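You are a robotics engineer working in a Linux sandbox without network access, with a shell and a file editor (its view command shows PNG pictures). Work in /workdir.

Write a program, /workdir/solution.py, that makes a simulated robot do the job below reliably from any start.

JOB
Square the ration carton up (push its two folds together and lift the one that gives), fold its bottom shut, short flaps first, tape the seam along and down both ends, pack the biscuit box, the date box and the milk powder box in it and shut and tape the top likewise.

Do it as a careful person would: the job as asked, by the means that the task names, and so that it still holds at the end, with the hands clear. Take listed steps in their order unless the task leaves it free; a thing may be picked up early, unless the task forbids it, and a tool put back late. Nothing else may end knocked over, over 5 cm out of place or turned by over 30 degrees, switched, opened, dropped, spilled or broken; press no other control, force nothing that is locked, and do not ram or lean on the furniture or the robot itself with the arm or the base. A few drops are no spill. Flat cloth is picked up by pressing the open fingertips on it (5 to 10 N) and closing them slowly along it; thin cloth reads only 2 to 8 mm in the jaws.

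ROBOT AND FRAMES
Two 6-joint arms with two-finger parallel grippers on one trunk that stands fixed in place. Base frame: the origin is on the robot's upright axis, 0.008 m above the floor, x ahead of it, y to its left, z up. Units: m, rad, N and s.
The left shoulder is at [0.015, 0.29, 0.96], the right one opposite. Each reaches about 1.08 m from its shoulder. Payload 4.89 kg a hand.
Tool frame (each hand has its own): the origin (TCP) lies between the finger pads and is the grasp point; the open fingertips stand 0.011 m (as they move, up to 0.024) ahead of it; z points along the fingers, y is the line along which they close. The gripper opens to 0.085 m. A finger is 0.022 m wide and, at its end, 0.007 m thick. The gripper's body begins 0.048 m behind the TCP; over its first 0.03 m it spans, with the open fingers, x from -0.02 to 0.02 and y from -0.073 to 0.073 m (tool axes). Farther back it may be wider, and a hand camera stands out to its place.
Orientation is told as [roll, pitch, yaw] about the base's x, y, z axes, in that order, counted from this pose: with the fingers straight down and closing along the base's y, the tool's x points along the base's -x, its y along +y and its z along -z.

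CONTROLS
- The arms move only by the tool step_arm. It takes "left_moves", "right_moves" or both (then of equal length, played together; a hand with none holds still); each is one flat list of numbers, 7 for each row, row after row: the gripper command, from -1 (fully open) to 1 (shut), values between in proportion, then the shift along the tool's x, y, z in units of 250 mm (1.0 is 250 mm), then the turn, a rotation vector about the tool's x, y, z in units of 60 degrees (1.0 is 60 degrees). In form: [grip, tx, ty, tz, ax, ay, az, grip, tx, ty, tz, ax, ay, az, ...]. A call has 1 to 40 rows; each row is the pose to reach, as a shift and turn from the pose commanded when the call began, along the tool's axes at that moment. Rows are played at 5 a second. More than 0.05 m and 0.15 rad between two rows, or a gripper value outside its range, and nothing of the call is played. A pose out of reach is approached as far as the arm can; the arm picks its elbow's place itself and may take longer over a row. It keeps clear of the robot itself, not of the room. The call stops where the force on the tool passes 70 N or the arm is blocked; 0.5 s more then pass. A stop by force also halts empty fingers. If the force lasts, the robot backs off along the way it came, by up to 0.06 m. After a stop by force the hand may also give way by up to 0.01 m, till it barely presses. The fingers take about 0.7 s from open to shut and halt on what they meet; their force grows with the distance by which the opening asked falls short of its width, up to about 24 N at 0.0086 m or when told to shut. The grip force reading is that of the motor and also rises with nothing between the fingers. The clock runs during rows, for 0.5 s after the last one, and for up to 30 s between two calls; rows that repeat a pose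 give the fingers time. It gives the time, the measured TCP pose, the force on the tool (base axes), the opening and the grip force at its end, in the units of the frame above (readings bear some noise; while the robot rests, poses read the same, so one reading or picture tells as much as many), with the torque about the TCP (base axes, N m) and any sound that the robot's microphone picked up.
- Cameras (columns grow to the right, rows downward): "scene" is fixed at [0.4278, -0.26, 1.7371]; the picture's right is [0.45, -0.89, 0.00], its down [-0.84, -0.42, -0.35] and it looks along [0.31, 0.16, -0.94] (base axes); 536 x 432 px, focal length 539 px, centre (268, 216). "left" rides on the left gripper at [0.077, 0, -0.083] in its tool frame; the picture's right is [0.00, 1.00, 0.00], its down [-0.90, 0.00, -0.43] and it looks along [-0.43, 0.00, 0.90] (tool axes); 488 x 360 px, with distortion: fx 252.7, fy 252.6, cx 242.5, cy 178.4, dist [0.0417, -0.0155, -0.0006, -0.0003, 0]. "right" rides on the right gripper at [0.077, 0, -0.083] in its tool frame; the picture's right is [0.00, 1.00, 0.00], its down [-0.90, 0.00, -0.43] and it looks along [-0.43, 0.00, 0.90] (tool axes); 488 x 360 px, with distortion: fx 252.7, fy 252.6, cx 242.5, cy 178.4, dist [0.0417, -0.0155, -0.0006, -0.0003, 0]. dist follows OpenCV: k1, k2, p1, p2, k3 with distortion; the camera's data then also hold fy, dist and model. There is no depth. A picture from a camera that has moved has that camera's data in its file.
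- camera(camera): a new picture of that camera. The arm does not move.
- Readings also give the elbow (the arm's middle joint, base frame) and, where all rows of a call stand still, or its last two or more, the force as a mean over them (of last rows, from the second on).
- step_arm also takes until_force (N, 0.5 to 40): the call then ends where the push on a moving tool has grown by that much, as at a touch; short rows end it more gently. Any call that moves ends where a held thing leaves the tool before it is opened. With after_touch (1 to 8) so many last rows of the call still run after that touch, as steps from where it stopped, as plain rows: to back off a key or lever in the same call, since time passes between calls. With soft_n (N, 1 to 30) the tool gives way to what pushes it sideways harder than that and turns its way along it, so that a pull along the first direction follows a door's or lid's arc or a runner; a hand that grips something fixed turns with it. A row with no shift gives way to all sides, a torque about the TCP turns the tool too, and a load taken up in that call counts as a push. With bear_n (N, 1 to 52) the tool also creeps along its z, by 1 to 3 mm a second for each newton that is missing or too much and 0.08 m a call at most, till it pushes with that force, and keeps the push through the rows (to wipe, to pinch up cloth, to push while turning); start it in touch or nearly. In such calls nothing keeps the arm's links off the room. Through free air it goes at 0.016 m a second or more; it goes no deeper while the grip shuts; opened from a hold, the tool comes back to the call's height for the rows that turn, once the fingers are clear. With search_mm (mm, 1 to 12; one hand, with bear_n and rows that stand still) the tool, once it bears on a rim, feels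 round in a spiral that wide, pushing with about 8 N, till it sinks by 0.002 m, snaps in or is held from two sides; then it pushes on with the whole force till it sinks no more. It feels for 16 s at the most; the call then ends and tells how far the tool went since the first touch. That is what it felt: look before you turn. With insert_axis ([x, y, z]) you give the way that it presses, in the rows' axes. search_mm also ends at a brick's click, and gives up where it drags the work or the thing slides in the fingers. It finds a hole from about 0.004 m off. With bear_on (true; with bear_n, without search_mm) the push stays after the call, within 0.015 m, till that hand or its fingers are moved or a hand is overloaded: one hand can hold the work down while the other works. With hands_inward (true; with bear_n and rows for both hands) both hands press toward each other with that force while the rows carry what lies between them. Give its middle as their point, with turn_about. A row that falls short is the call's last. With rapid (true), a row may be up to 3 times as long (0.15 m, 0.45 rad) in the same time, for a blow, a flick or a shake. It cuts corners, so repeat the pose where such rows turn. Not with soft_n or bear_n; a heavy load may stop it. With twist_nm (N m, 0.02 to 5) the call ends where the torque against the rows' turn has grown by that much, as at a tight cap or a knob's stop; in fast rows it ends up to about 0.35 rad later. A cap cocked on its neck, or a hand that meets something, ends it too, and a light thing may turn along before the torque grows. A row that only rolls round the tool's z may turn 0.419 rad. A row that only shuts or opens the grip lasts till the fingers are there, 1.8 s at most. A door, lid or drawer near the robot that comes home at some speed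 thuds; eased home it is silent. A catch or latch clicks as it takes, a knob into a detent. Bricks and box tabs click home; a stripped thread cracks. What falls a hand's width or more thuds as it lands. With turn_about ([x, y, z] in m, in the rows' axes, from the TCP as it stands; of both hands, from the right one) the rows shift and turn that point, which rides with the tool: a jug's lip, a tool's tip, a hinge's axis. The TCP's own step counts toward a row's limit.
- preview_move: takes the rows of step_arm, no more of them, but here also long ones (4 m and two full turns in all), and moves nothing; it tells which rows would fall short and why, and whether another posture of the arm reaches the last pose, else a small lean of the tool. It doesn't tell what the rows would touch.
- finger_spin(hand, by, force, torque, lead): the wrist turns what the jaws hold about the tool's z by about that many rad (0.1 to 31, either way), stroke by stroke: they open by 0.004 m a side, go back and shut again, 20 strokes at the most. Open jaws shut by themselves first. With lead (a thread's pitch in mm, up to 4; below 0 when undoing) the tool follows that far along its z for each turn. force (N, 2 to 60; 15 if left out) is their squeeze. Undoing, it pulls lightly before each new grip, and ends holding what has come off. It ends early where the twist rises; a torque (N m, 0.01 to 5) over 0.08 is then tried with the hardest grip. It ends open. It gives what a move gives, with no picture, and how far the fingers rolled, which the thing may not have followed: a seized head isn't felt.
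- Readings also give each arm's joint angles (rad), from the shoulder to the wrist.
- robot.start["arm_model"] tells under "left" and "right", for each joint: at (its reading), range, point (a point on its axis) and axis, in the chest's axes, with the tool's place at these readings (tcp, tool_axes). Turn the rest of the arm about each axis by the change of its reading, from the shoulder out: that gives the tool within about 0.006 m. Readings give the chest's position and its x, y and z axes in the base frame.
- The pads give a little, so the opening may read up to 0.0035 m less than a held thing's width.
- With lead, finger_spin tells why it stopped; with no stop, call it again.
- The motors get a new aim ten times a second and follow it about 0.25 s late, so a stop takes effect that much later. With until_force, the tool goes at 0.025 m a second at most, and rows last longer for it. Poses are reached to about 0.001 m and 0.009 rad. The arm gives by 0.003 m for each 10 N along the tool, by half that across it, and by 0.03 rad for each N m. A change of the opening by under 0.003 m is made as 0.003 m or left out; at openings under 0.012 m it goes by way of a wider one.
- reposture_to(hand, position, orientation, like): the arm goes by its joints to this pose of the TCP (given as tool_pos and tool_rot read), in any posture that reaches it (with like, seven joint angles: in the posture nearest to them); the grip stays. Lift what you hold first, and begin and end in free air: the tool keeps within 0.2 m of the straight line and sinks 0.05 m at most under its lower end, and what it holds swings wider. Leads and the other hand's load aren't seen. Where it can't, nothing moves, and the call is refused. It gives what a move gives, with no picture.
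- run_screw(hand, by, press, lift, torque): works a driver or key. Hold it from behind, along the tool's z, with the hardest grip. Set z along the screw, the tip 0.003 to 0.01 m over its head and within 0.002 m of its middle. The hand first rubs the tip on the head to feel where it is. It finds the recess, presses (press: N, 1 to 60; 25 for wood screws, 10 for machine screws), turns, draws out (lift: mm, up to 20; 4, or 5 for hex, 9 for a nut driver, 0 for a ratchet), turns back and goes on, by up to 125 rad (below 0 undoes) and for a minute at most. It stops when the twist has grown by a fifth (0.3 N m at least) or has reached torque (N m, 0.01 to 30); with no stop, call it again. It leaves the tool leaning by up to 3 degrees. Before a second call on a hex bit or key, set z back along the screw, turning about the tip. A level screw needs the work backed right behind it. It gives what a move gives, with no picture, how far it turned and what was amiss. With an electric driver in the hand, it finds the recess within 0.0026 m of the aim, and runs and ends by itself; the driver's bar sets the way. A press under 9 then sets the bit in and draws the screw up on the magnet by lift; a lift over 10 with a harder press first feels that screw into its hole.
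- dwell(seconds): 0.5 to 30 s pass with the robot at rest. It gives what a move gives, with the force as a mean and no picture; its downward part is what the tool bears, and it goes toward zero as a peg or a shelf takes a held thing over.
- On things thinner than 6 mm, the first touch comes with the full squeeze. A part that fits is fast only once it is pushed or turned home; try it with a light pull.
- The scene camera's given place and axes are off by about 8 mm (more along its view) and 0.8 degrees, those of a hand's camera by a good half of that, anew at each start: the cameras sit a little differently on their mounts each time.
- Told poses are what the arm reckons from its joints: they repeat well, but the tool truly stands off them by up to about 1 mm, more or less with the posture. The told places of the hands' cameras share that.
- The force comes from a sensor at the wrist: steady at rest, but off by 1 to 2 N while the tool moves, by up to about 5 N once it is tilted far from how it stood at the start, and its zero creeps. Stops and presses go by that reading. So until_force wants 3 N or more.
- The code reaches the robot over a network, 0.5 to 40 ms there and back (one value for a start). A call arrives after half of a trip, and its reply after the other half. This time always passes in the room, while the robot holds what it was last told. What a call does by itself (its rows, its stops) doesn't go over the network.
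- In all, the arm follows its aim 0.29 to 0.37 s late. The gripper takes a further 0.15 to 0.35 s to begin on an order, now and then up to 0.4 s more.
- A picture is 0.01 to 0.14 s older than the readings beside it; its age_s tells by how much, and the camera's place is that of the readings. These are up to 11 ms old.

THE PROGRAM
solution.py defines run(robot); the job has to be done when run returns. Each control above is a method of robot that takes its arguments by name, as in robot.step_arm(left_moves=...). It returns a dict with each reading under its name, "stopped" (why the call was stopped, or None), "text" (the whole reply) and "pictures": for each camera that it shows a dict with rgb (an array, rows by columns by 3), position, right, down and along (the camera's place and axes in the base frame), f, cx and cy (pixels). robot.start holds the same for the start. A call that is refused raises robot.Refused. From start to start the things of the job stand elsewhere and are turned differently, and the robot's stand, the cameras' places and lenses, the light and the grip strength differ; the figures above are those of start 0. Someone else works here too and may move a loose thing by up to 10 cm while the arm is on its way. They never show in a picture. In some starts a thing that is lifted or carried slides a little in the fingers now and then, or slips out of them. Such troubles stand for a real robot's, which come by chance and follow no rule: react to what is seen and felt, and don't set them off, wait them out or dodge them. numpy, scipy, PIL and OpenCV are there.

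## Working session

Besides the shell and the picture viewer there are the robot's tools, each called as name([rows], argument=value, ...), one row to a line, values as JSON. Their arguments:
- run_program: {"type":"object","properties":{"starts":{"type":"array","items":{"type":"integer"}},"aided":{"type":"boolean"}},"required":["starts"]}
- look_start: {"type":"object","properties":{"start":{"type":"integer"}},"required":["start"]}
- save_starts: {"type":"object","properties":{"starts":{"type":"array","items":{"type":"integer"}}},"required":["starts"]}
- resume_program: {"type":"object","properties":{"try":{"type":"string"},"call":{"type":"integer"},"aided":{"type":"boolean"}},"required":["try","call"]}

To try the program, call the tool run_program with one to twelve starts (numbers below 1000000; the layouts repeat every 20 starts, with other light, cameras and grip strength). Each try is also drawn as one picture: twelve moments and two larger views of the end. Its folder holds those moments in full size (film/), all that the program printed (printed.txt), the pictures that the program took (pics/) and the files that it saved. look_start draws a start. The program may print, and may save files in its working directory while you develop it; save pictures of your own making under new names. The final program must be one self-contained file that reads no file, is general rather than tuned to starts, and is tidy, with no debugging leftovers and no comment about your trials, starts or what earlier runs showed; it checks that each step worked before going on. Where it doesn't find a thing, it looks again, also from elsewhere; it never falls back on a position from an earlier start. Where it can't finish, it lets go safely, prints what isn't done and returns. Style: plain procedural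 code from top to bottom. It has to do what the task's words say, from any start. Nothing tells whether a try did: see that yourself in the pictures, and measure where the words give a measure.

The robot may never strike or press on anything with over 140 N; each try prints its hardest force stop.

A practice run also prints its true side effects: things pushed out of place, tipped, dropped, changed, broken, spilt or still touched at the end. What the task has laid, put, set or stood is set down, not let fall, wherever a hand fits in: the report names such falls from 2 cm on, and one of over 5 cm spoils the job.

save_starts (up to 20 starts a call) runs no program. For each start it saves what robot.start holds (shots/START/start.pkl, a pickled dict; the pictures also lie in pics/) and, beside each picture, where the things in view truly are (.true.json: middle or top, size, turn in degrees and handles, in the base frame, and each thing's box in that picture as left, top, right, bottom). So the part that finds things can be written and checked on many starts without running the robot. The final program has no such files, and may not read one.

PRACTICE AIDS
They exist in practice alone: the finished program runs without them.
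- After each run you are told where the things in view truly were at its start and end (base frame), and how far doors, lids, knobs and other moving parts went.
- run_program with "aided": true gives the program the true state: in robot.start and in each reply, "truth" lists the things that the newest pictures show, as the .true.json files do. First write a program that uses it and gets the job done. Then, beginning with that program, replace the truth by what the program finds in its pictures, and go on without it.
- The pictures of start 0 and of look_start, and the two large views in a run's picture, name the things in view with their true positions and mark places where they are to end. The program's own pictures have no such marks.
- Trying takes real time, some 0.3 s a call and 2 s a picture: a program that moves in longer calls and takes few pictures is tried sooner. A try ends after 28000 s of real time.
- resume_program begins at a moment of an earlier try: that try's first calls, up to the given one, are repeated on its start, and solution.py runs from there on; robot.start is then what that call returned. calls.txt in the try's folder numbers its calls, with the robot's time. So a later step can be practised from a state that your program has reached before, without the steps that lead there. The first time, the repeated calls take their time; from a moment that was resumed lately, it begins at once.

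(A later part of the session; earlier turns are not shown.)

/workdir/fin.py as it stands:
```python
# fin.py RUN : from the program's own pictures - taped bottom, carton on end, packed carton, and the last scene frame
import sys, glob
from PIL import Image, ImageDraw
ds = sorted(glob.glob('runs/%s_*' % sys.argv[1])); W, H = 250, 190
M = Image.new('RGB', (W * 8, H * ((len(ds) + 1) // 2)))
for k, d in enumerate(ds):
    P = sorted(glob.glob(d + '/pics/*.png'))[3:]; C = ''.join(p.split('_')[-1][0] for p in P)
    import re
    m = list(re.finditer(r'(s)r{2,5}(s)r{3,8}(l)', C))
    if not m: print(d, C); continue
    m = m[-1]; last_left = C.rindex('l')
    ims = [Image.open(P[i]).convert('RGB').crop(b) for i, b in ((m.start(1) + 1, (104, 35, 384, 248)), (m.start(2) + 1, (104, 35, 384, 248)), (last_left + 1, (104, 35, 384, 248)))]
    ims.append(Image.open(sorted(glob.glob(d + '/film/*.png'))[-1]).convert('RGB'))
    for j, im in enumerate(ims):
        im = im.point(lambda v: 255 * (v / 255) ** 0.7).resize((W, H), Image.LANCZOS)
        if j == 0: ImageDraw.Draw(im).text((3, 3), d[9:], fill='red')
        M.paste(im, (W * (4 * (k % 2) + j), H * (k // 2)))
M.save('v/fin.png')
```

View /workdir/v/fin.png

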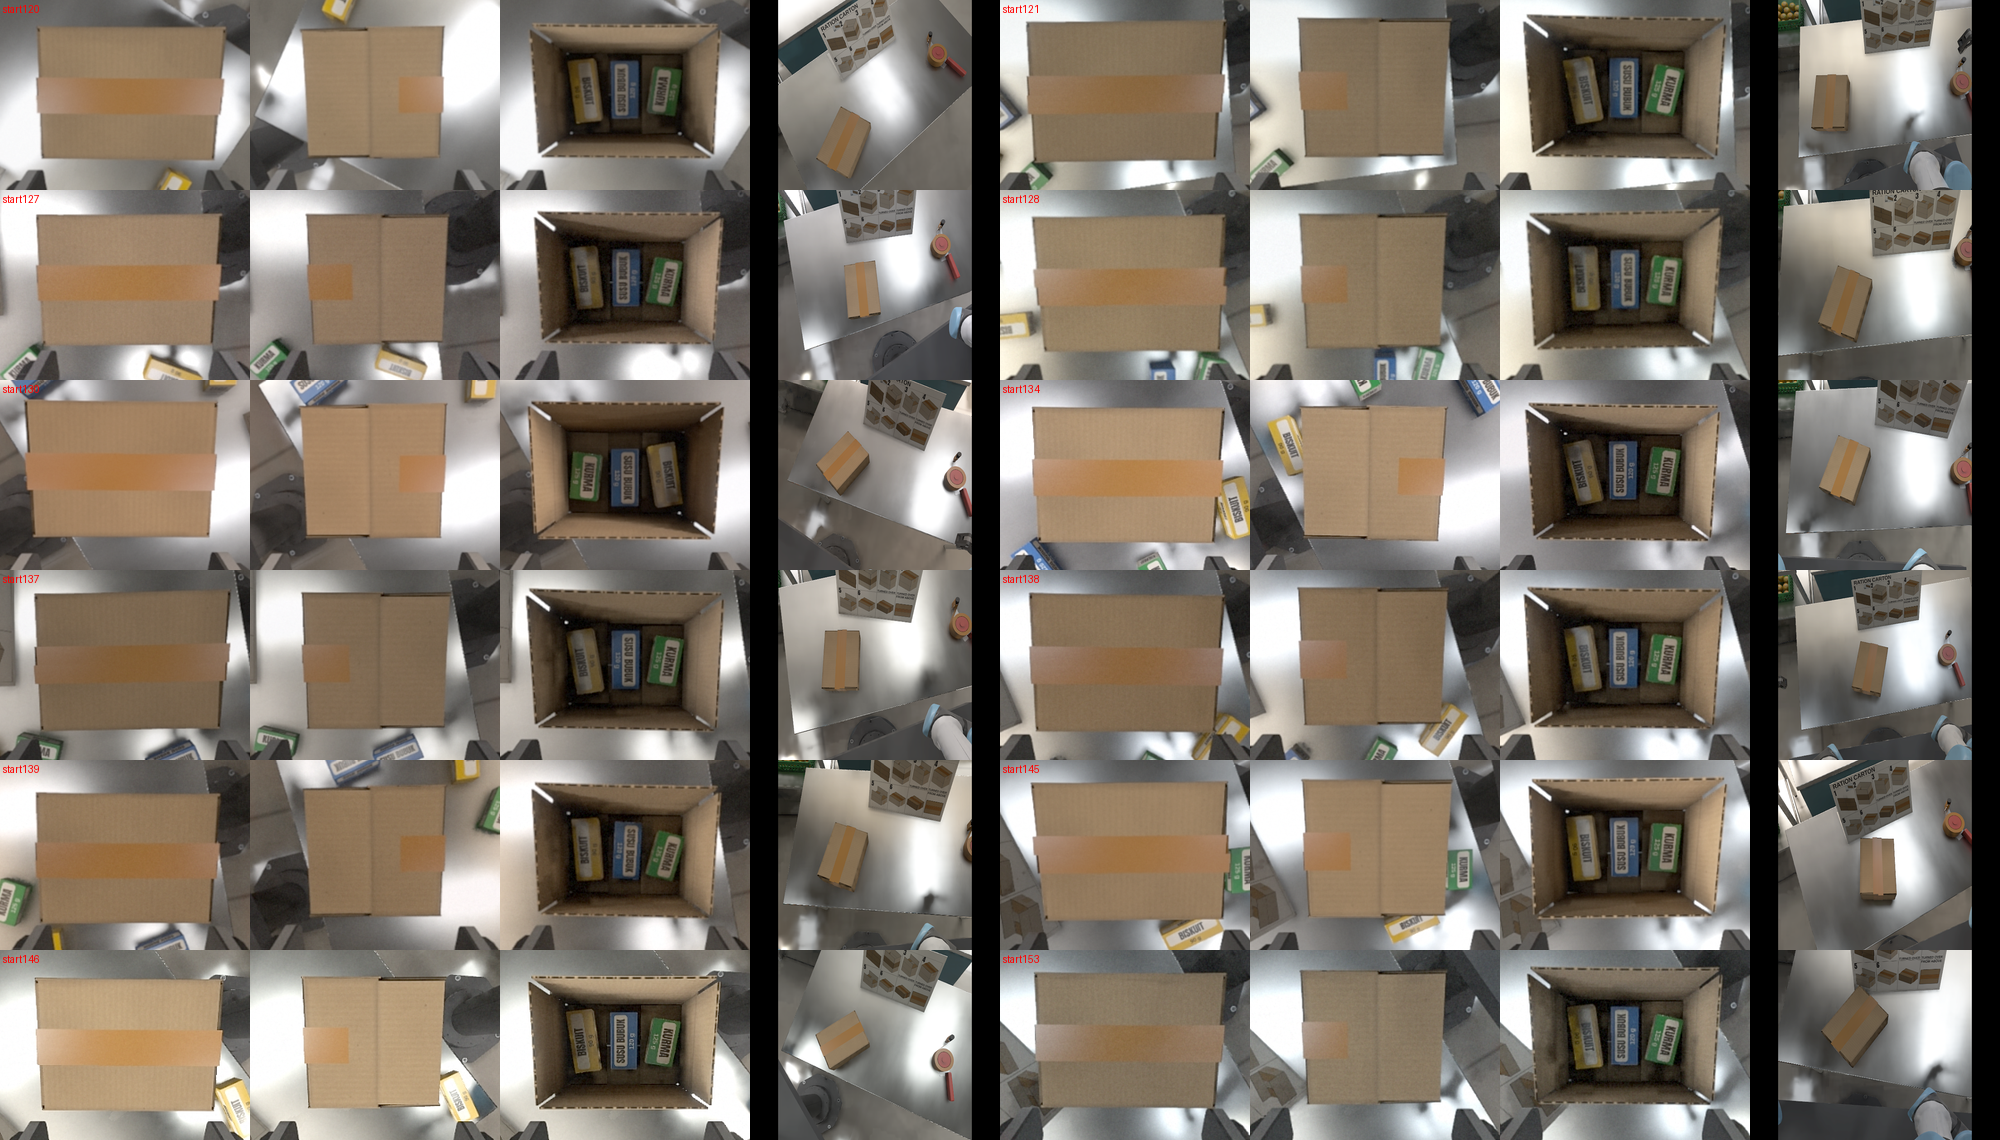

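run_program(starts=[142,143,144,149,151,152,155,156])

```text
start 142: the program ran to its end; ended at 1709 s after 750 calls; force stops 0; side effects: none; picture: runs/088_start142/film.png
truly, at the start (base frame, m): ration carton middle [0.658, -0.136, 0.739], turned -69.0 degrees; biscuit box middle [0.456, 0.019, 0.755], turned 163.0 degrees; ration carton inside top [0.617, -0.153, 0.825], turned -69.0 degrees; date box middle [0.533, 0.101, 0.753], turned -44.0 degrees; milk powder box middle [0.654, 0.161, 0.757], turned 170.0 degrees; ration carton back bottom flap middle [0.632, -0.329, 0.748], turned to 0.0 degrees (shut 90.0, open 0.0); ration carton back wall middle [0.72, -0.295, 0.748], turned to 178.0 degrees (shut 90.0, open 0.0); ration carton back top flap middle [0.807, -0.261, 0.748], turned to 0.0 degrees (shut 90.0, open 0.0); red tape gun middle [0.924, -0.401, 0.766], turned 30.0 degrees; ration carton front bottom flap middle [0.571, -0.171, 0.739], turned to 0.0 degrees (shut 90.0, open 0.0); ration carton left bottom flap middle [0.562, -0.136, 0.745], turned to 0.0 degrees (shut 90.0, open 0.0); ration carton left wall middle [0.645, -0.104, 0.745], turned to 2.0 degrees (shut 90.0, open 0.0)
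truly, at the end (base frame, m): ration carton middle [0.522, -0.044, 0.789], turned 161.0 degrees; biscuit box middle [0.621, 0.008, 0.762], turned 77.0 degrees; ration carton inside top [0.551, 0.038, 0.745], turned 161.0 degrees; date box middle [0.471, 0.056, 0.76], turned -115.0 degrees; milk powder box middle [0.545, 0.029, 0.76], turned 72.0 degrees
truly, parts that move: ration carton back bottom flap turns from 90 (shut) to 0 (open) degrees: 0 at the start, 0 to 90.3 on the way, 90 at the end; ration carton back wall turns from 90 (shut) to 0 (open) degrees: 178 at the start, 46.9 to 178 on the way, 90.1 at the end; ration carton back top flap turns from 90 (shut) to 0 (open) degrees: 0 at the start, 0 to 90.3 on the way, 90.3 at the end; ration carton front bottom flap turns from 90 (shut) to 0 (open) degrees: 0 at the start, -0.2 to 90.3 on the way, 90 at the end; ration carton left bottom flap turns from 90 (shut) to 0 (open) degrees: 0 at the start, -0.4 to 93.5 on the way, 89.7 at the end; ration carton left wall turns from 90 (shut) to 0 (open) degrees: 2 at the start, 2 to 133.1 on the way, 89.9 at the end; ration carton front top flap turns from 90 (shut) to 0 (open) degrees: 0 at the start, -1.2 to 90.3 on the way, 90.2 at the end; ration carton left top flap turns from 90 (shut) to 0 (open) degrees: 0 at the start, 0 to 92.3 on the way, 90 at the end
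The carton is packed and taped.

start 143: the program ran to its end; ended at 1716 s after 755 calls; force stops 0; side effects: none; picture: runs/088_start143/film.png
truly, at the start (base frame, m): ration carton middle [0.533, -0.178, 0.742], turned -82.0 degrees; biscuit box middle [0.33, 0.141, 0.758], turned 74.0 degrees; ration carton inside top [0.488, -0.184, 0.828], turned -82.0 degrees; date box middle [0.465, 0.098, 0.756], turned 60.0 degrees; milk powder box middle [0.633, 0.176, 0.76], turned -163.0 degrees; ration carton back wall middle [0.558, -0.346, 0.752], turned to 178.0 degrees (shut 90.0, open 0.0); ration carton back bottom flap middle [0.465, -0.36, 0.752], turned to 0.0 degrees (shut 90.0, open 0.0); ration carton back top flap middle [0.65, -0.332, 0.752], turned to 0.0 degrees (shut 90.0, open 0.0); ration carton left top flap middle [0.616, -0.13, 0.749], turned to 0.0 degrees (shut 90.0, open 0.0); ration carton left wall middle [0.527, -0.143, 0.749], turned to 2.0 degrees (shut 90.0, open 0.0); red tape gun middle [0.635, -0.539, 0.769], turned 13.0 degrees; ration carton front bottom flap middle [0.44, -0.192, 0.742], turned to 0.0 degrees (shut 90.0, open 0.0); ration carton front top flap middle [0.625, -0.164, 0.742], turned to 0.0 degrees (shut 90.0, open 0.0); ration carton left bottom flap middle [0.438, -0.156, 0.749], turned to 0.0 degrees (shut 90.0, open 0.0); leaflet middle [0.853, -0.134, 0.873], turned -77.0 degrees
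truly, at the end (base frame, m): ration carton middle [0.474, -0.05, 0.792], turned 162.0 degrees; biscuit box middle [0.571, 0.003, 0.765], turned 81.0 degrees; ration carton inside top [0.5, 0.033, 0.748], turned 162.0 degrees; date box middle [0.417, 0.053, 0.763], turned -114.0 degrees; milk powder box middle [0.495, 0.024, 0.763], turned 73.0 degrees
truly, parts that move: ration carton back wall turns from 90 (shut) to 0 (open) degrees: 178 at the start, 46.2 to 178 on the way, 91.1 at the end; ration carton back bottom flap turns from 90 (shut) to 0 (open) degrees: 0 at the start, 0 to 90.3 on the way, 90 at the end; ration carton back top flap turns from 90 (shut) to 0 (open) degrees: 0 at the start, 0 to 90.3 on the way, 90.2 at the end; ration carton left top flap turns from 90 (shut) to 0 (open) degrees: 0 at the start, 0 to 91.3 on the way, 89.9 at the end; ration carton left wall turns from 90 (shut) to 0 (open) degrees: 2 at the start, 2 to 133.8 on the way, 88.9 at the end; ration carton front bottom flap turns from 90 (shut) to 0 (open) degrees: 0 at the start, 0 to 90.3 on the way, 90 at the end; ration carton front top flap turns from 90 (shut) to 0 (open) degrees: 0 at the start, -1.3 to 90.3 on the way, 90.1 at the end; ration carton left bottom flap turns from 90 (shut) to 0 (open) degrees: 0 at the start, -0.1 to 91.4 on the way, 89.7 at the end
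Trying again, since the biscuit box lay out of reach
Trying again, since the milk powder box slipped out of the fingers
The carton is packed and taped.

start 144: the program ran to its end; ended at 1635 s after 734 calls; force stops 0; side effects: none; picture: runs/088_start144/film.png
truly, at the start (base frame, m): biscuit box middle [0.472, 0.186, 0.76], turned 33.0 degrees; ration carton inside top [0.299, -0.043, 0.83], turned -84.0 degrees; date box middle [0.519, 0.054, 0.758], turned -174.0 degrees; milk powder box middle [0.625, 0.173, 0.762], turned -28.0 degrees; ration carton back top flap middle [0.454, -0.199, 0.754], turned to 0.0 degrees (shut 90.0, open 0.0); leaflet middle [0.779, -0.187, 0.875], turned -86.0 degrees; ration carton front top flap middle [0.437, -0.03, 0.744], turned to 0.0 degrees (shut 90.0, open 0.0); ration carton left top flap middle [0.43, 0.005, 0.751], turned to 0.0 degrees (shut 90.0, open 0.0); ration carton back wall middle [0.36, -0.208, 0.754], turned to 178.0 degrees (shut 90.0, open 0.0); ration carton left wall middle [0.34, -0.004, 0.751], turned to 2.0 degrees (shut 90.0, open 0.0); ration carton back bottom flap middle [0.267, -0.217, 0.754], turned to 0.0 degrees (shut 90.0, open 0.0); ration carton front bottom flap middle [0.25, -0.048, 0.744], turned to 0.0 degrees (shut 90.0, open 0.0); ration carton left bottom flap middle [0.251, -0.013, 0.751], turned to 0.0 degrees (shut 90.0, open 0.0)
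truly, at the end (base frame, m): ration carton middle [0.437, -0.057, 0.794], turned 147.0 degrees; biscuit box middle [0.547, -0.032, 0.767], turned -115.0 degrees; ration carton inside top [0.484, 0.016, 0.75], turned 147.0 degrees; date box middle [0.414, 0.051, 0.765], turned 52.0 degrees; milk powder box middle [0.479, 0.008, 0.765], turned -122.0 degrees; red tape gun middle [0.474, -0.562, 0.771], turned 16.0 degrees
truly, parts that move: ration carton back top flap turns from 90 (shut) to 0 (open) degrees: 0 at the start, 0 to 90.3 on the way, 90.2 at the end; ration carton front top flap turns from 90 (shut) to 0 (open) degrees: 0 at the start, -2.3 to 90.3 on the way, 90.1 at the end; ration carton left top flap turns from 90 (shut) to 0 (open) degrees: 0 at the start, 0 to 92 on the way, 90 at the end; ration carton back wall turns from 90 (shut) to 0 (open) degrees: 178 at the start, 49.5 to 178 on the way, 90.8 at the end; ration carton left wall turns from 90 (shut) to 0 (open) degrees: 2 at the start, 2 to 130.5 on the way, 89.2 at the end; ration carton back bottom flap turns from 90 (shut) to 0 (open) degrees: 0 at the start, 0 to 90.3 on the way, 90 at the end; ration carton front bottom flap turns from 90 (shut) to 0 (open) degrees: 0 at the start, -0.5 to 90.3 on the way, 90 at the end; ration carton left bottom flap turns from 90 (shut) to 0 (open) degrees: 0 at the start, -0.2 to 92.9 on the way, 89.7 at the end
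The carton is packed and taped.

start 149: the program ran to its end; ended at 1844 s after 793 calls; force stops 0; side effects: none; picture: runs/088_start149/film.png
truly, at the start (base frame, m): ration carton middle [0.619, -0.134, 0.733], turned -102.0 degrees; biscuit box middle [0.488, 0.112, 0.75], turned 99.0 degrees; ration carton inside top [0.575, -0.124, 0.82], turned -102.0 degrees; date box middle [0.608, 0.091, 0.748], turned 45.0 degrees; milk powder box middle [0.774, 0.101, 0.752], turned 170.0 degrees; ration carton back top flap middle [0.674, -0.32, 0.743], turned to 0.0 degrees (shut 90.0, open 0.0); ration carton right top flap middle [0.663, -0.353, 0.736], turned to -0.0 degrees (shut 90.0, open 0.0); ration carton back wall middle [0.583, -0.3, 0.743], turned to 178.0 degrees (shut 90.0, open 0.0); ration carton front top flap middle [0.71, -0.154, 0.733], turned to 0.0 degrees (shut 90.0, open 0.0); ration carton right wall middle [0.575, -0.334, 0.736], turned to 2.0 degrees (shut 90.0, open 0.0); ration carton left top flap middle [0.714, -0.119, 0.74], turned to 0.0 degrees (shut 90.0, open 0.0); ration carton left wall middle [0.626, -0.099, 0.74], turned to 2.0 degrees (shut 90.0, open 0.0); ration carton back bottom flap middle [0.491, -0.28, 0.743], turned to 0.0 degrees (shut 90.0, open 0.0); ration carton right bottom flap middle [0.487, -0.315, 0.736], turned to -0.0 degrees (shut 90.0, open 0.0); leaflet middle [0.976, -0.176, 0.864], turned -86.0 degrees; ration carton front bottom flap middle [0.527, -0.114, 0.733], turned to 0.0 degrees (shut 90.0, open 0.0)
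truly, at the end (base frame, m): ration carton middle [0.536, -0.052, 0.784], turned 160.0 degrees; biscuit box middle [0.637, 0.001, 0.757], turned 83.0 degrees; ration carton inside top [0.566, 0.029, 0.739], turned 160.0 degrees; date box middle [0.484, 0.045, 0.755], turned -112.0 degrees; milk powder box middle [0.56, 0.019, 0.755], turned 71.0 degrees
truly, parts that move: ration carton back top flap turns from 90 (shut) to 0 (open) degrees: 0 at the start, 0 to 90.3 on the way, 90.2 at the end; ration carton right top flap turns from 90 (shut) to 0 (open) degrees: -0 at the start, -0 to 92.3 on the way, 90 at the end; ration carton back wall turns from 90 (shut) to 0 (open) degrees: 178 at the start, 46.7 to 178 on the way, 91.1 at the end; ration carton front top flap turns from 90 (shut) to 0 (open) degrees: 0 at the start, -0.8 to 90.3 on the way, 90.1 at the end; ration carton right wall turns from 90 (shut) to 0 (open) degrees: 2 at the start, 2 to 133.3 on the way, 88.9 at the end; ration carton left top flap turns from 90 (shut) to 0 (open) degrees: 0 at the start, 0 to 92.2 on the way, 90 at the end; ration carton left wall turns from 90 (shut) to 0 (open) degrees: 2 at the start, 2 to 133.3 on the way, 88.9 at the end; ration carton back bottom flap turns from 90 (shut) to 0 (open) degrees: 0 at the start, 0 to 90.3 on the way, 90 at the end
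Trying again, since the tape gun slipped out of the fingers
Trying again, since the milk powder box slipped out of the fingers
The carton is packed and taped.

start 151: the program ran to its end; ended at 1672 s after 721 calls; force stops 0; side effects: none; picture: runs/088_start151/film.png
truly, at the start (base frame, m): ration carton middle [0.752, -0.181, 0.735], turned -118.0 degrees; biscuit box middle [0.819, 0.042, 0.751], turned -12.0 degrees; ration carton inside top [0.713, -0.16, 0.821], turned -118.0 degrees; date box middle [0.824, 0.218, 0.749], turned 150.0 degrees; milk powder box middle [0.936, -0.039, 0.753], turned 27.0 degrees; ration carton back wall middle [0.671, -0.331, 0.744], turned to 178.0 degrees (shut 90.0, open 0.0); ration carton back top flap middle [0.754, -0.375, 0.744], turned to 0.0 degrees (shut 90.0, open 0.0); ration carton back bottom flap middle [0.589, -0.286, 0.744], turned to 0.0 degrees (shut 90.0, open 0.0); leaflet middle [0.948, -0.451, 0.866], turned -124.0 degrees; ration carton front top flap middle [0.835, -0.226, 0.735], turned to 0.0 degrees (shut 90.0, open 0.0); ration carton left wall middle [0.769, -0.15, 0.742], turned to 2.0 degrees (shut 90.0, open 0.0); ration carton left top flap middle [0.848, -0.193, 0.742], turned to 0.0 degrees (shut 90.0, open 0.0); ration carton front bottom flap middle [0.67, -0.136, 0.735], turned to 0.0 degrees (shut 90.0, open 0.0); red tape gun middle [0.532, -0.514, 0.762], turned -35.0 degrees; ration carton left bottom flap middle [0.69, -0.107, 0.742], turned to 0.0 degrees (shut 90.0, open 0.0)
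truly, at the end (base frame, m): ration carton middle [0.656, -0.196, 0.785], turned 170.0 degrees; biscuit box middle [0.745, -0.128, 0.758], turned -92.0 degrees; ration carton inside top [0.67, -0.11, 0.741], turned 170.0 degrees; date box middle [0.59, -0.103, 0.756], turned 75.0 degrees; milk powder box middle [0.667, -0.118, 0.756], turned -99.0 degrees
truly, parts that move: ration carton back wall turns from 90 (shut) to 0 (open) degrees: 178 at the start, 47.7 to 178 on the way, 91 at the end; ration carton back top flap turns from 90 (shut) to 0 (open) degrees: 0 at the start, 0 to 90.3 on the way, 90.2 at the end; ration carton back bottom flap turns from 90 (shut) to 0 (open) degrees: 0 at the start, 0 to 90.3 on the way, 90 at the end; ration carton front top flap turns from 90 (shut) to 0 (open) degrees: 0 at the start, -0.7 to 90.3 on the way, 90.1 at the end; ration carton left wall turns from 90 (shut) to 0 (open) degrees: 2 at the start, 2 to 132.3 on the way, 89 at the end; ration carton left top flap turns from 90 (shut) to 0 (open) degrees: 0 at the start, 0 to 92.3 on the way, 90 at the end; ration carton front bottom flap turns from 90 (shut) to 0 (open) degrees: 0 at the start, 0 to 90.3 on the way, 90 at the end; ration carton left bottom flap turns from 90 (shut) to 0 (open) degrees: 0 at the start, -0.2 to 93.4 on the way, 89.7 at the end
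The carton is packed and taped.

start 152: the program ran to its end; ended at 1745 s after 857 calls; force stops 0; side effects: none; picture: runs/088_start152/film.png
truly, at the start (base frame, m): ration carton middle [0.534, -0.144, 0.744], turned -76.0 degrees; biscuit box middle [0.344, 0.083, 0.761], turned -77.0 degrees; ration carton inside top [0.491, -0.154, 0.831], turned -76.0 degrees; date box middle [0.46, 0.134, 0.759], turned 62.0 degrees; milk powder box middle [0.627, 0.077, 0.763], turned -85.0 degrees; ration carton back wall middle [0.574, -0.309, 0.754], turned to 178.0 degrees (shut 90.0, open 0.0); ration carton back bottom flap middle [0.483, -0.331, 0.754], turned to 0.0 degrees (shut 90.0, open 0.0); ration carton back top flap middle [0.665, -0.287, 0.754], turned to 0.0 degrees (shut 90.0, open 0.0); ration carton front bottom flap middle [0.443, -0.166, 0.744], turned to 0.0 degrees (shut 90.0, open 0.0); ration carton left wall middle [0.526, -0.11, 0.751], turned to 2.0 degrees (shut 90.0, open 0.0); ration carton left bottom flap middle [0.438, -0.131, 0.751], turned to 0.0 degrees (shut 90.0, open 0.0); ration carton front top flap middle [0.625, -0.122, 0.744], turned to 0.0 degrees (shut 90.0, open 0.0); ration carton left top flap middle [0.613, -0.088, 0.751], turned to 0.0 degrees (shut 90.0, open 0.0); leaflet middle [0.847, -0.153, 0.875], turned -73.0 degrees; red tape gun middle [0.594, -0.681, 0.772], turned 23.0 degrees
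truly, at the end (base frame, m): ration carton middle [0.476, -0.092, 0.795], turned 163.0 degrees; biscuit box middle [0.575, -0.038, 0.768], turned -99.0 degrees; ration carton inside top [0.501, -0.009, 0.75], turned 163.0 degrees; date box middle [0.425, 0.01, 0.766], turned -114.0 degrees; milk powder box middle [0.5, -0.016, 0.766], turned -108.0 degrees
truly, parts that move: ration carton back wall turns from 90 (shut) to 0 (open) degrees: 178 at the start, 47.3 to 178 on the way, 89.1 at the end; ration carton back bottom flap turns from 90 (shut) to 0 (open) degrees: 0 at the start, 0 to 90.3 on the way, 90 at the end; ration carton back top flap turns from 90 (shut) to 0 (open) degrees: 0 at the start, 0 to 90.3 on the way, 90.2 at the end; ration carton front bottom flap turns from 90 (shut) to 0 (open) degrees: 0 at the start, -0.1 to 90.3 on the way, 90 at the end; ration carton left wall turns from 90 (shut) to 0 (open) degrees: 2 at the start, 2 to 132.7 on the way, 90.9 at the end; ration carton left bottom flap turns from 90 (shut) to 0 (open) degrees: 0 at the start, -0.2 to 92.4 on the way, 89.7 at the end; ration carton front top flap turns from 90 (shut) to 0 (open) degrees: 0 at the start, -0.8 to 90.3 on the way, 90.2 at the end; ration carton left top flap turns from 90 (shut) to 0 (open) degrees: 0 at the start, 0 to 92.4 on the way, 89.9 at the end
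Trying again, since the fingers met something on their way
Trying again, since the date box slipped out of the fingers
The carton is packed and taped.

start 155: the program ran to its end; ended at 1664 s after 718 calls; force stops 0; side effects: none; picture: runs/088_start155/film.png
truly, at the start (base frame, m): ration carton middle [0.506, -0.181, 0.734], turned -88.0 degrees; biscuit box middle [0.526, 0.068, 0.75], turned 23.0 degrees; ration carton inside top [0.461, -0.183, 0.821], turned -88.0 degrees; date box middle [0.464, 0.219, 0.748], turned -50.0 degrees; milk powder box middle [0.666, 0.104, 0.752], turned 178.0 degrees; red tape gun middle [0.684, -0.51, 0.761], turned 16.0 degrees; ration carton back top flap middle [0.605, -0.347, 0.744], turned to 0.0 degrees (shut 90.0, open 0.0); ration carton back wall middle [0.512, -0.351, 0.744], turned to 178.0 degrees (shut 90.0, open 0.0); ration carton back bottom flap middle [0.418, -0.354, 0.744], turned to 0.0 degrees (shut 90.0, open 0.0); leaflet middle [0.82, -0.159, 0.865], turned -76.0 degrees; ration carton front top flap middle [0.599, -0.178, 0.734], turned to 0.0 degrees (shut 90.0, open 0.0); ration carton left top flap middle [0.594, -0.143, 0.741], turned to 0.0 degrees (shut 90.0, open 0.0); ration carton left wall middle [0.504, -0.146, 0.741], turned to 2.0 degrees (shut 90.0, open 0.0); ration carton left bottom flap middle [0.414, -0.149, 0.741], turned to 0.0 degrees (shut 90.0, open 0.0)
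truly, at the end (base frame, m): ration carton middle [0.442, -0.051, 0.785], turned 147.0 degrees; biscuit box middle [0.55, -0.029, 0.758], turned -119.0 degrees; ration carton inside top [0.489, 0.022, 0.74], turned 147.0 degrees; date box middle [0.419, 0.059, 0.756], turned -131.0 degrees; milk powder box middle [0.482, 0.014, 0.756], turned 57.0 degrees
truly, parts that move: ration carton back top flap turns from 90 (shut) to 0 (open) degrees: 0 at the start, 0 to 90.3 on the way, 90.2 at the end; ration carton back wall turns from 90 (shut) to 0 (open) degrees: 178 at the start, 48.5 to 178 on the way, 90.6 at the end; ration carton back bottom flap turns from 90 (shut) to 0 (open) degrees: 0 at the start, 0 to 90.3 on the way, 90 at the end; ration carton front top flap turns from 90 (shut) to 0 (open) degrees: 0 at the start, -2 to 90.3 on the way, 90.2 at the end; ration carton left top flap turns from 90 (shut) to 0 (open) degrees: 0 at the start, 0 to 92.2 on the way, 90 at the end; ration carton left wall turns from 90 (shut) to 0 (open) degrees: 2 at the start, 2 to 131.5 on the way, 89.4 at the end; ration carton left bottom flap turns from 90 (shut) to 0 (open) degrees: 0 at the start, 0 to 92.8 on the way, 89.7 at the end; ration carton front bottom flap turns from 90 (shut) to 0 (open) degrees: 0 at the start, 0 to 90.3 on the way, 90 at the end
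The carton is packed and taped.

start 156: the program ran to its end; ended at 1798 s after 812 calls; force stops 0; side effects: none; picture: runs/088_start156/film.png
truly, at the start (base frame, m): ration carton middle [0.419, -0.167, 0.741], turned -85.0 degrees; biscuit box middle [0.298, 0.154, 0.757], turned -78.0 degrees; ration carton inside top [0.375, -0.171, 0.828], turned -85.0 degrees; date box middle [0.413, 0.021, 0.755], turned 152.0 degrees; milk powder box middle [0.532, 0.141, 0.759], turned -12.0 degrees; ration carton back top flap middle [0.529, -0.327, 0.751], turned to 0.0 degrees (shut 90.0, open 0.0); leaflet middle [0.819, -0.214, 0.872], turned -85.0 degrees; ration carton back wall middle [0.435, -0.336, 0.751], turned to 178.0 degrees (shut 90.0, open 0.0); red tape gun middle [0.49, -0.603, 0.768], turned 15.0 degrees; ration carton left top flap middle [0.505, -0.124, 0.748], turned to 0.0 degrees (shut 90.0, open 0.0); ration carton front top flap middle [0.512, -0.158, 0.741], turned to 0.0 degrees (shut 90.0, open 0.0); ration carton left wall middle [0.416, -0.132, 0.748], turned to 2.0 degrees (shut 90.0, open 0.0); ration carton back bottom flap middle [0.342, -0.345, 0.751], turned to 0.0 degrees (shut 90.0, open 0.0)
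truly, at the end (base frame, m): ration carton middle [0.462, -0.036, 0.792], turned 148.0 degrees; biscuit box middle [0.569, -0.009, 0.764], turned -113.0 degrees; ration carton inside top [0.508, 0.037, 0.747], turned 148.0 degrees; date box middle [0.433, 0.071, 0.763], turned 54.0 degrees; milk powder box middle [0.5, 0.029, 0.763], turned -121.0 degrees; red tape gun middle [0.491, -0.604, 0.768], turned 16.0 degrees
truly, parts that move: ration carton back top flap turns from 90 (shut) to 0 (open) degrees: 0 at the start, 0 to 90.3 on the way, 90.2 at the end; ration carton back wall turns from 90 (shut) to 0 (open) degrees: 178 at the start, 48.3 to 178 on the way, 90.5 at the end; ration carton left top flap turns from 90 (shut) to 0 (open) degrees: 0 at the start, 0 to 91.7 on the way, 90 at the end; ration carton front top flap turns from 90 (shut) to 0 (open) degrees: 0 at the start, -1.7 to 90.3 on the way, 90.2 at the end; ration carton left wall turns from 90 (shut) to 0 (open) degrees: 2 at the start, 2 to 131.7 on the way, 89.5 at the end; ration carton back bottom flap turns from 90 (shut) to 0 (open) degrees: 0 at the start, 0 to 90.3 on the way, 90 at the end; ration carton front bottom flap turns from 90 (shut) to 0 (open) degrees: 0 at the start, 0 to 90.3 on the way, 90 at the end; ration carton left bottom flap turns from 90 (shut) to 0 (open) degrees: 0 at the start, -0.2 to 92.4 on the way, 89.7 at the end
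Trying again, since the tape gun slipped out of the fingers
Trying again, since the biscuit box seems to have been moved
Trying again, since the biscuit box lay out of reach
Trying again, since the biscuit box slipped out of the fingers
Trying again, since the date box slipped out of the fingers
The carton is packed and taped.
```

```bash
cd /workdir && python3 fin.py 088; cmp solution.py runs/088_start156/solution.py && cmp solution.py runs/087_start120/solution.py && echo "final file = tested file"; grep -c slipped runs/08[78]_*/printed.txt | grep -v ':0'; cat runs/08[78]_*/printed.txt | sort | uniq -c; grep -nE "open\(|pickle|imwrite|truth" solution.py | head
```

```text
final file = tested file
runs/087_start120/printed.txt:3
runs/087_start130/printed.txt:1
runs/087_start138/printed.txt:1
runs/088_start143/printed.txt:1
runs/088_start149/printed.txt:2
runs/088_start152/printed.txt:1
runs/088_start156/printed.txt:3
     20 The carton is packed and taped.
      2 Trying again, since the biscuit box lay out of reach
      1 Trying again, since the biscuit box seems to have been moved
      1 Trying again, since the biscuit box slipped out of the fingers
      3 Trying again, since the date box slipped out of the fingers
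      2 Trying again, since the fingers met something on their way
      1 Trying again, since the fingers missed the milk powder box
      1 Trying again, since the milk powder box seems to have been moved
      2 Trying again, since the milk powder box slipped out of the fingers
      1 Trying again, since the tape gun lay out of reach
      6 Trying again, since the tape gun slipped out of the fingers
```

View /workdir/v/fin.png

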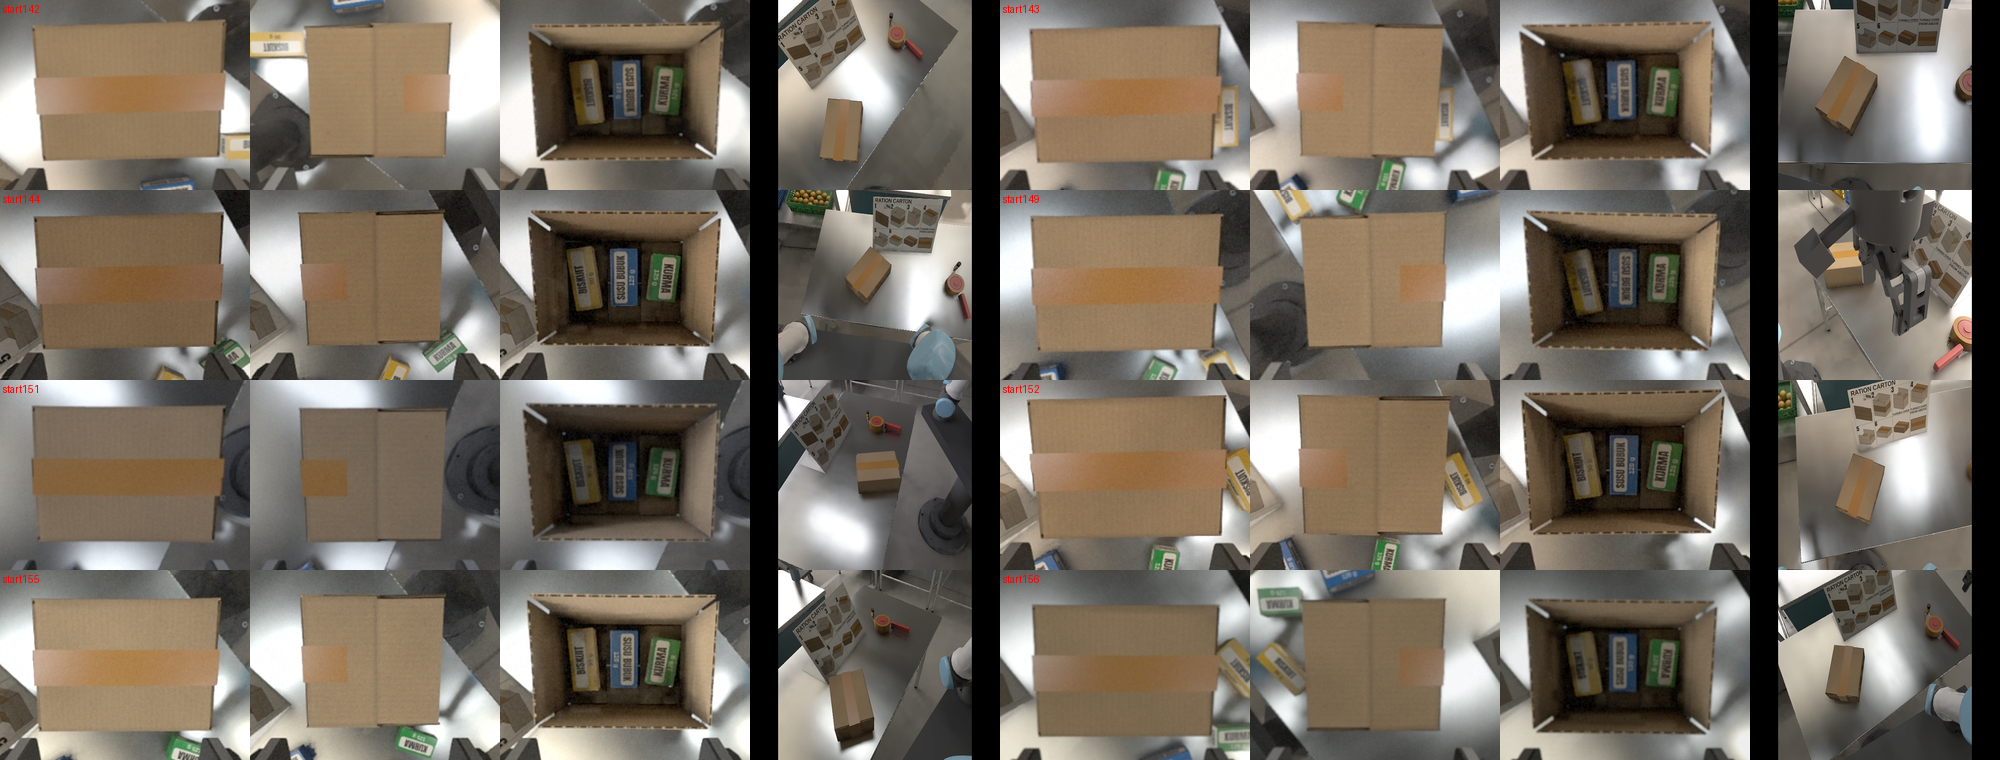

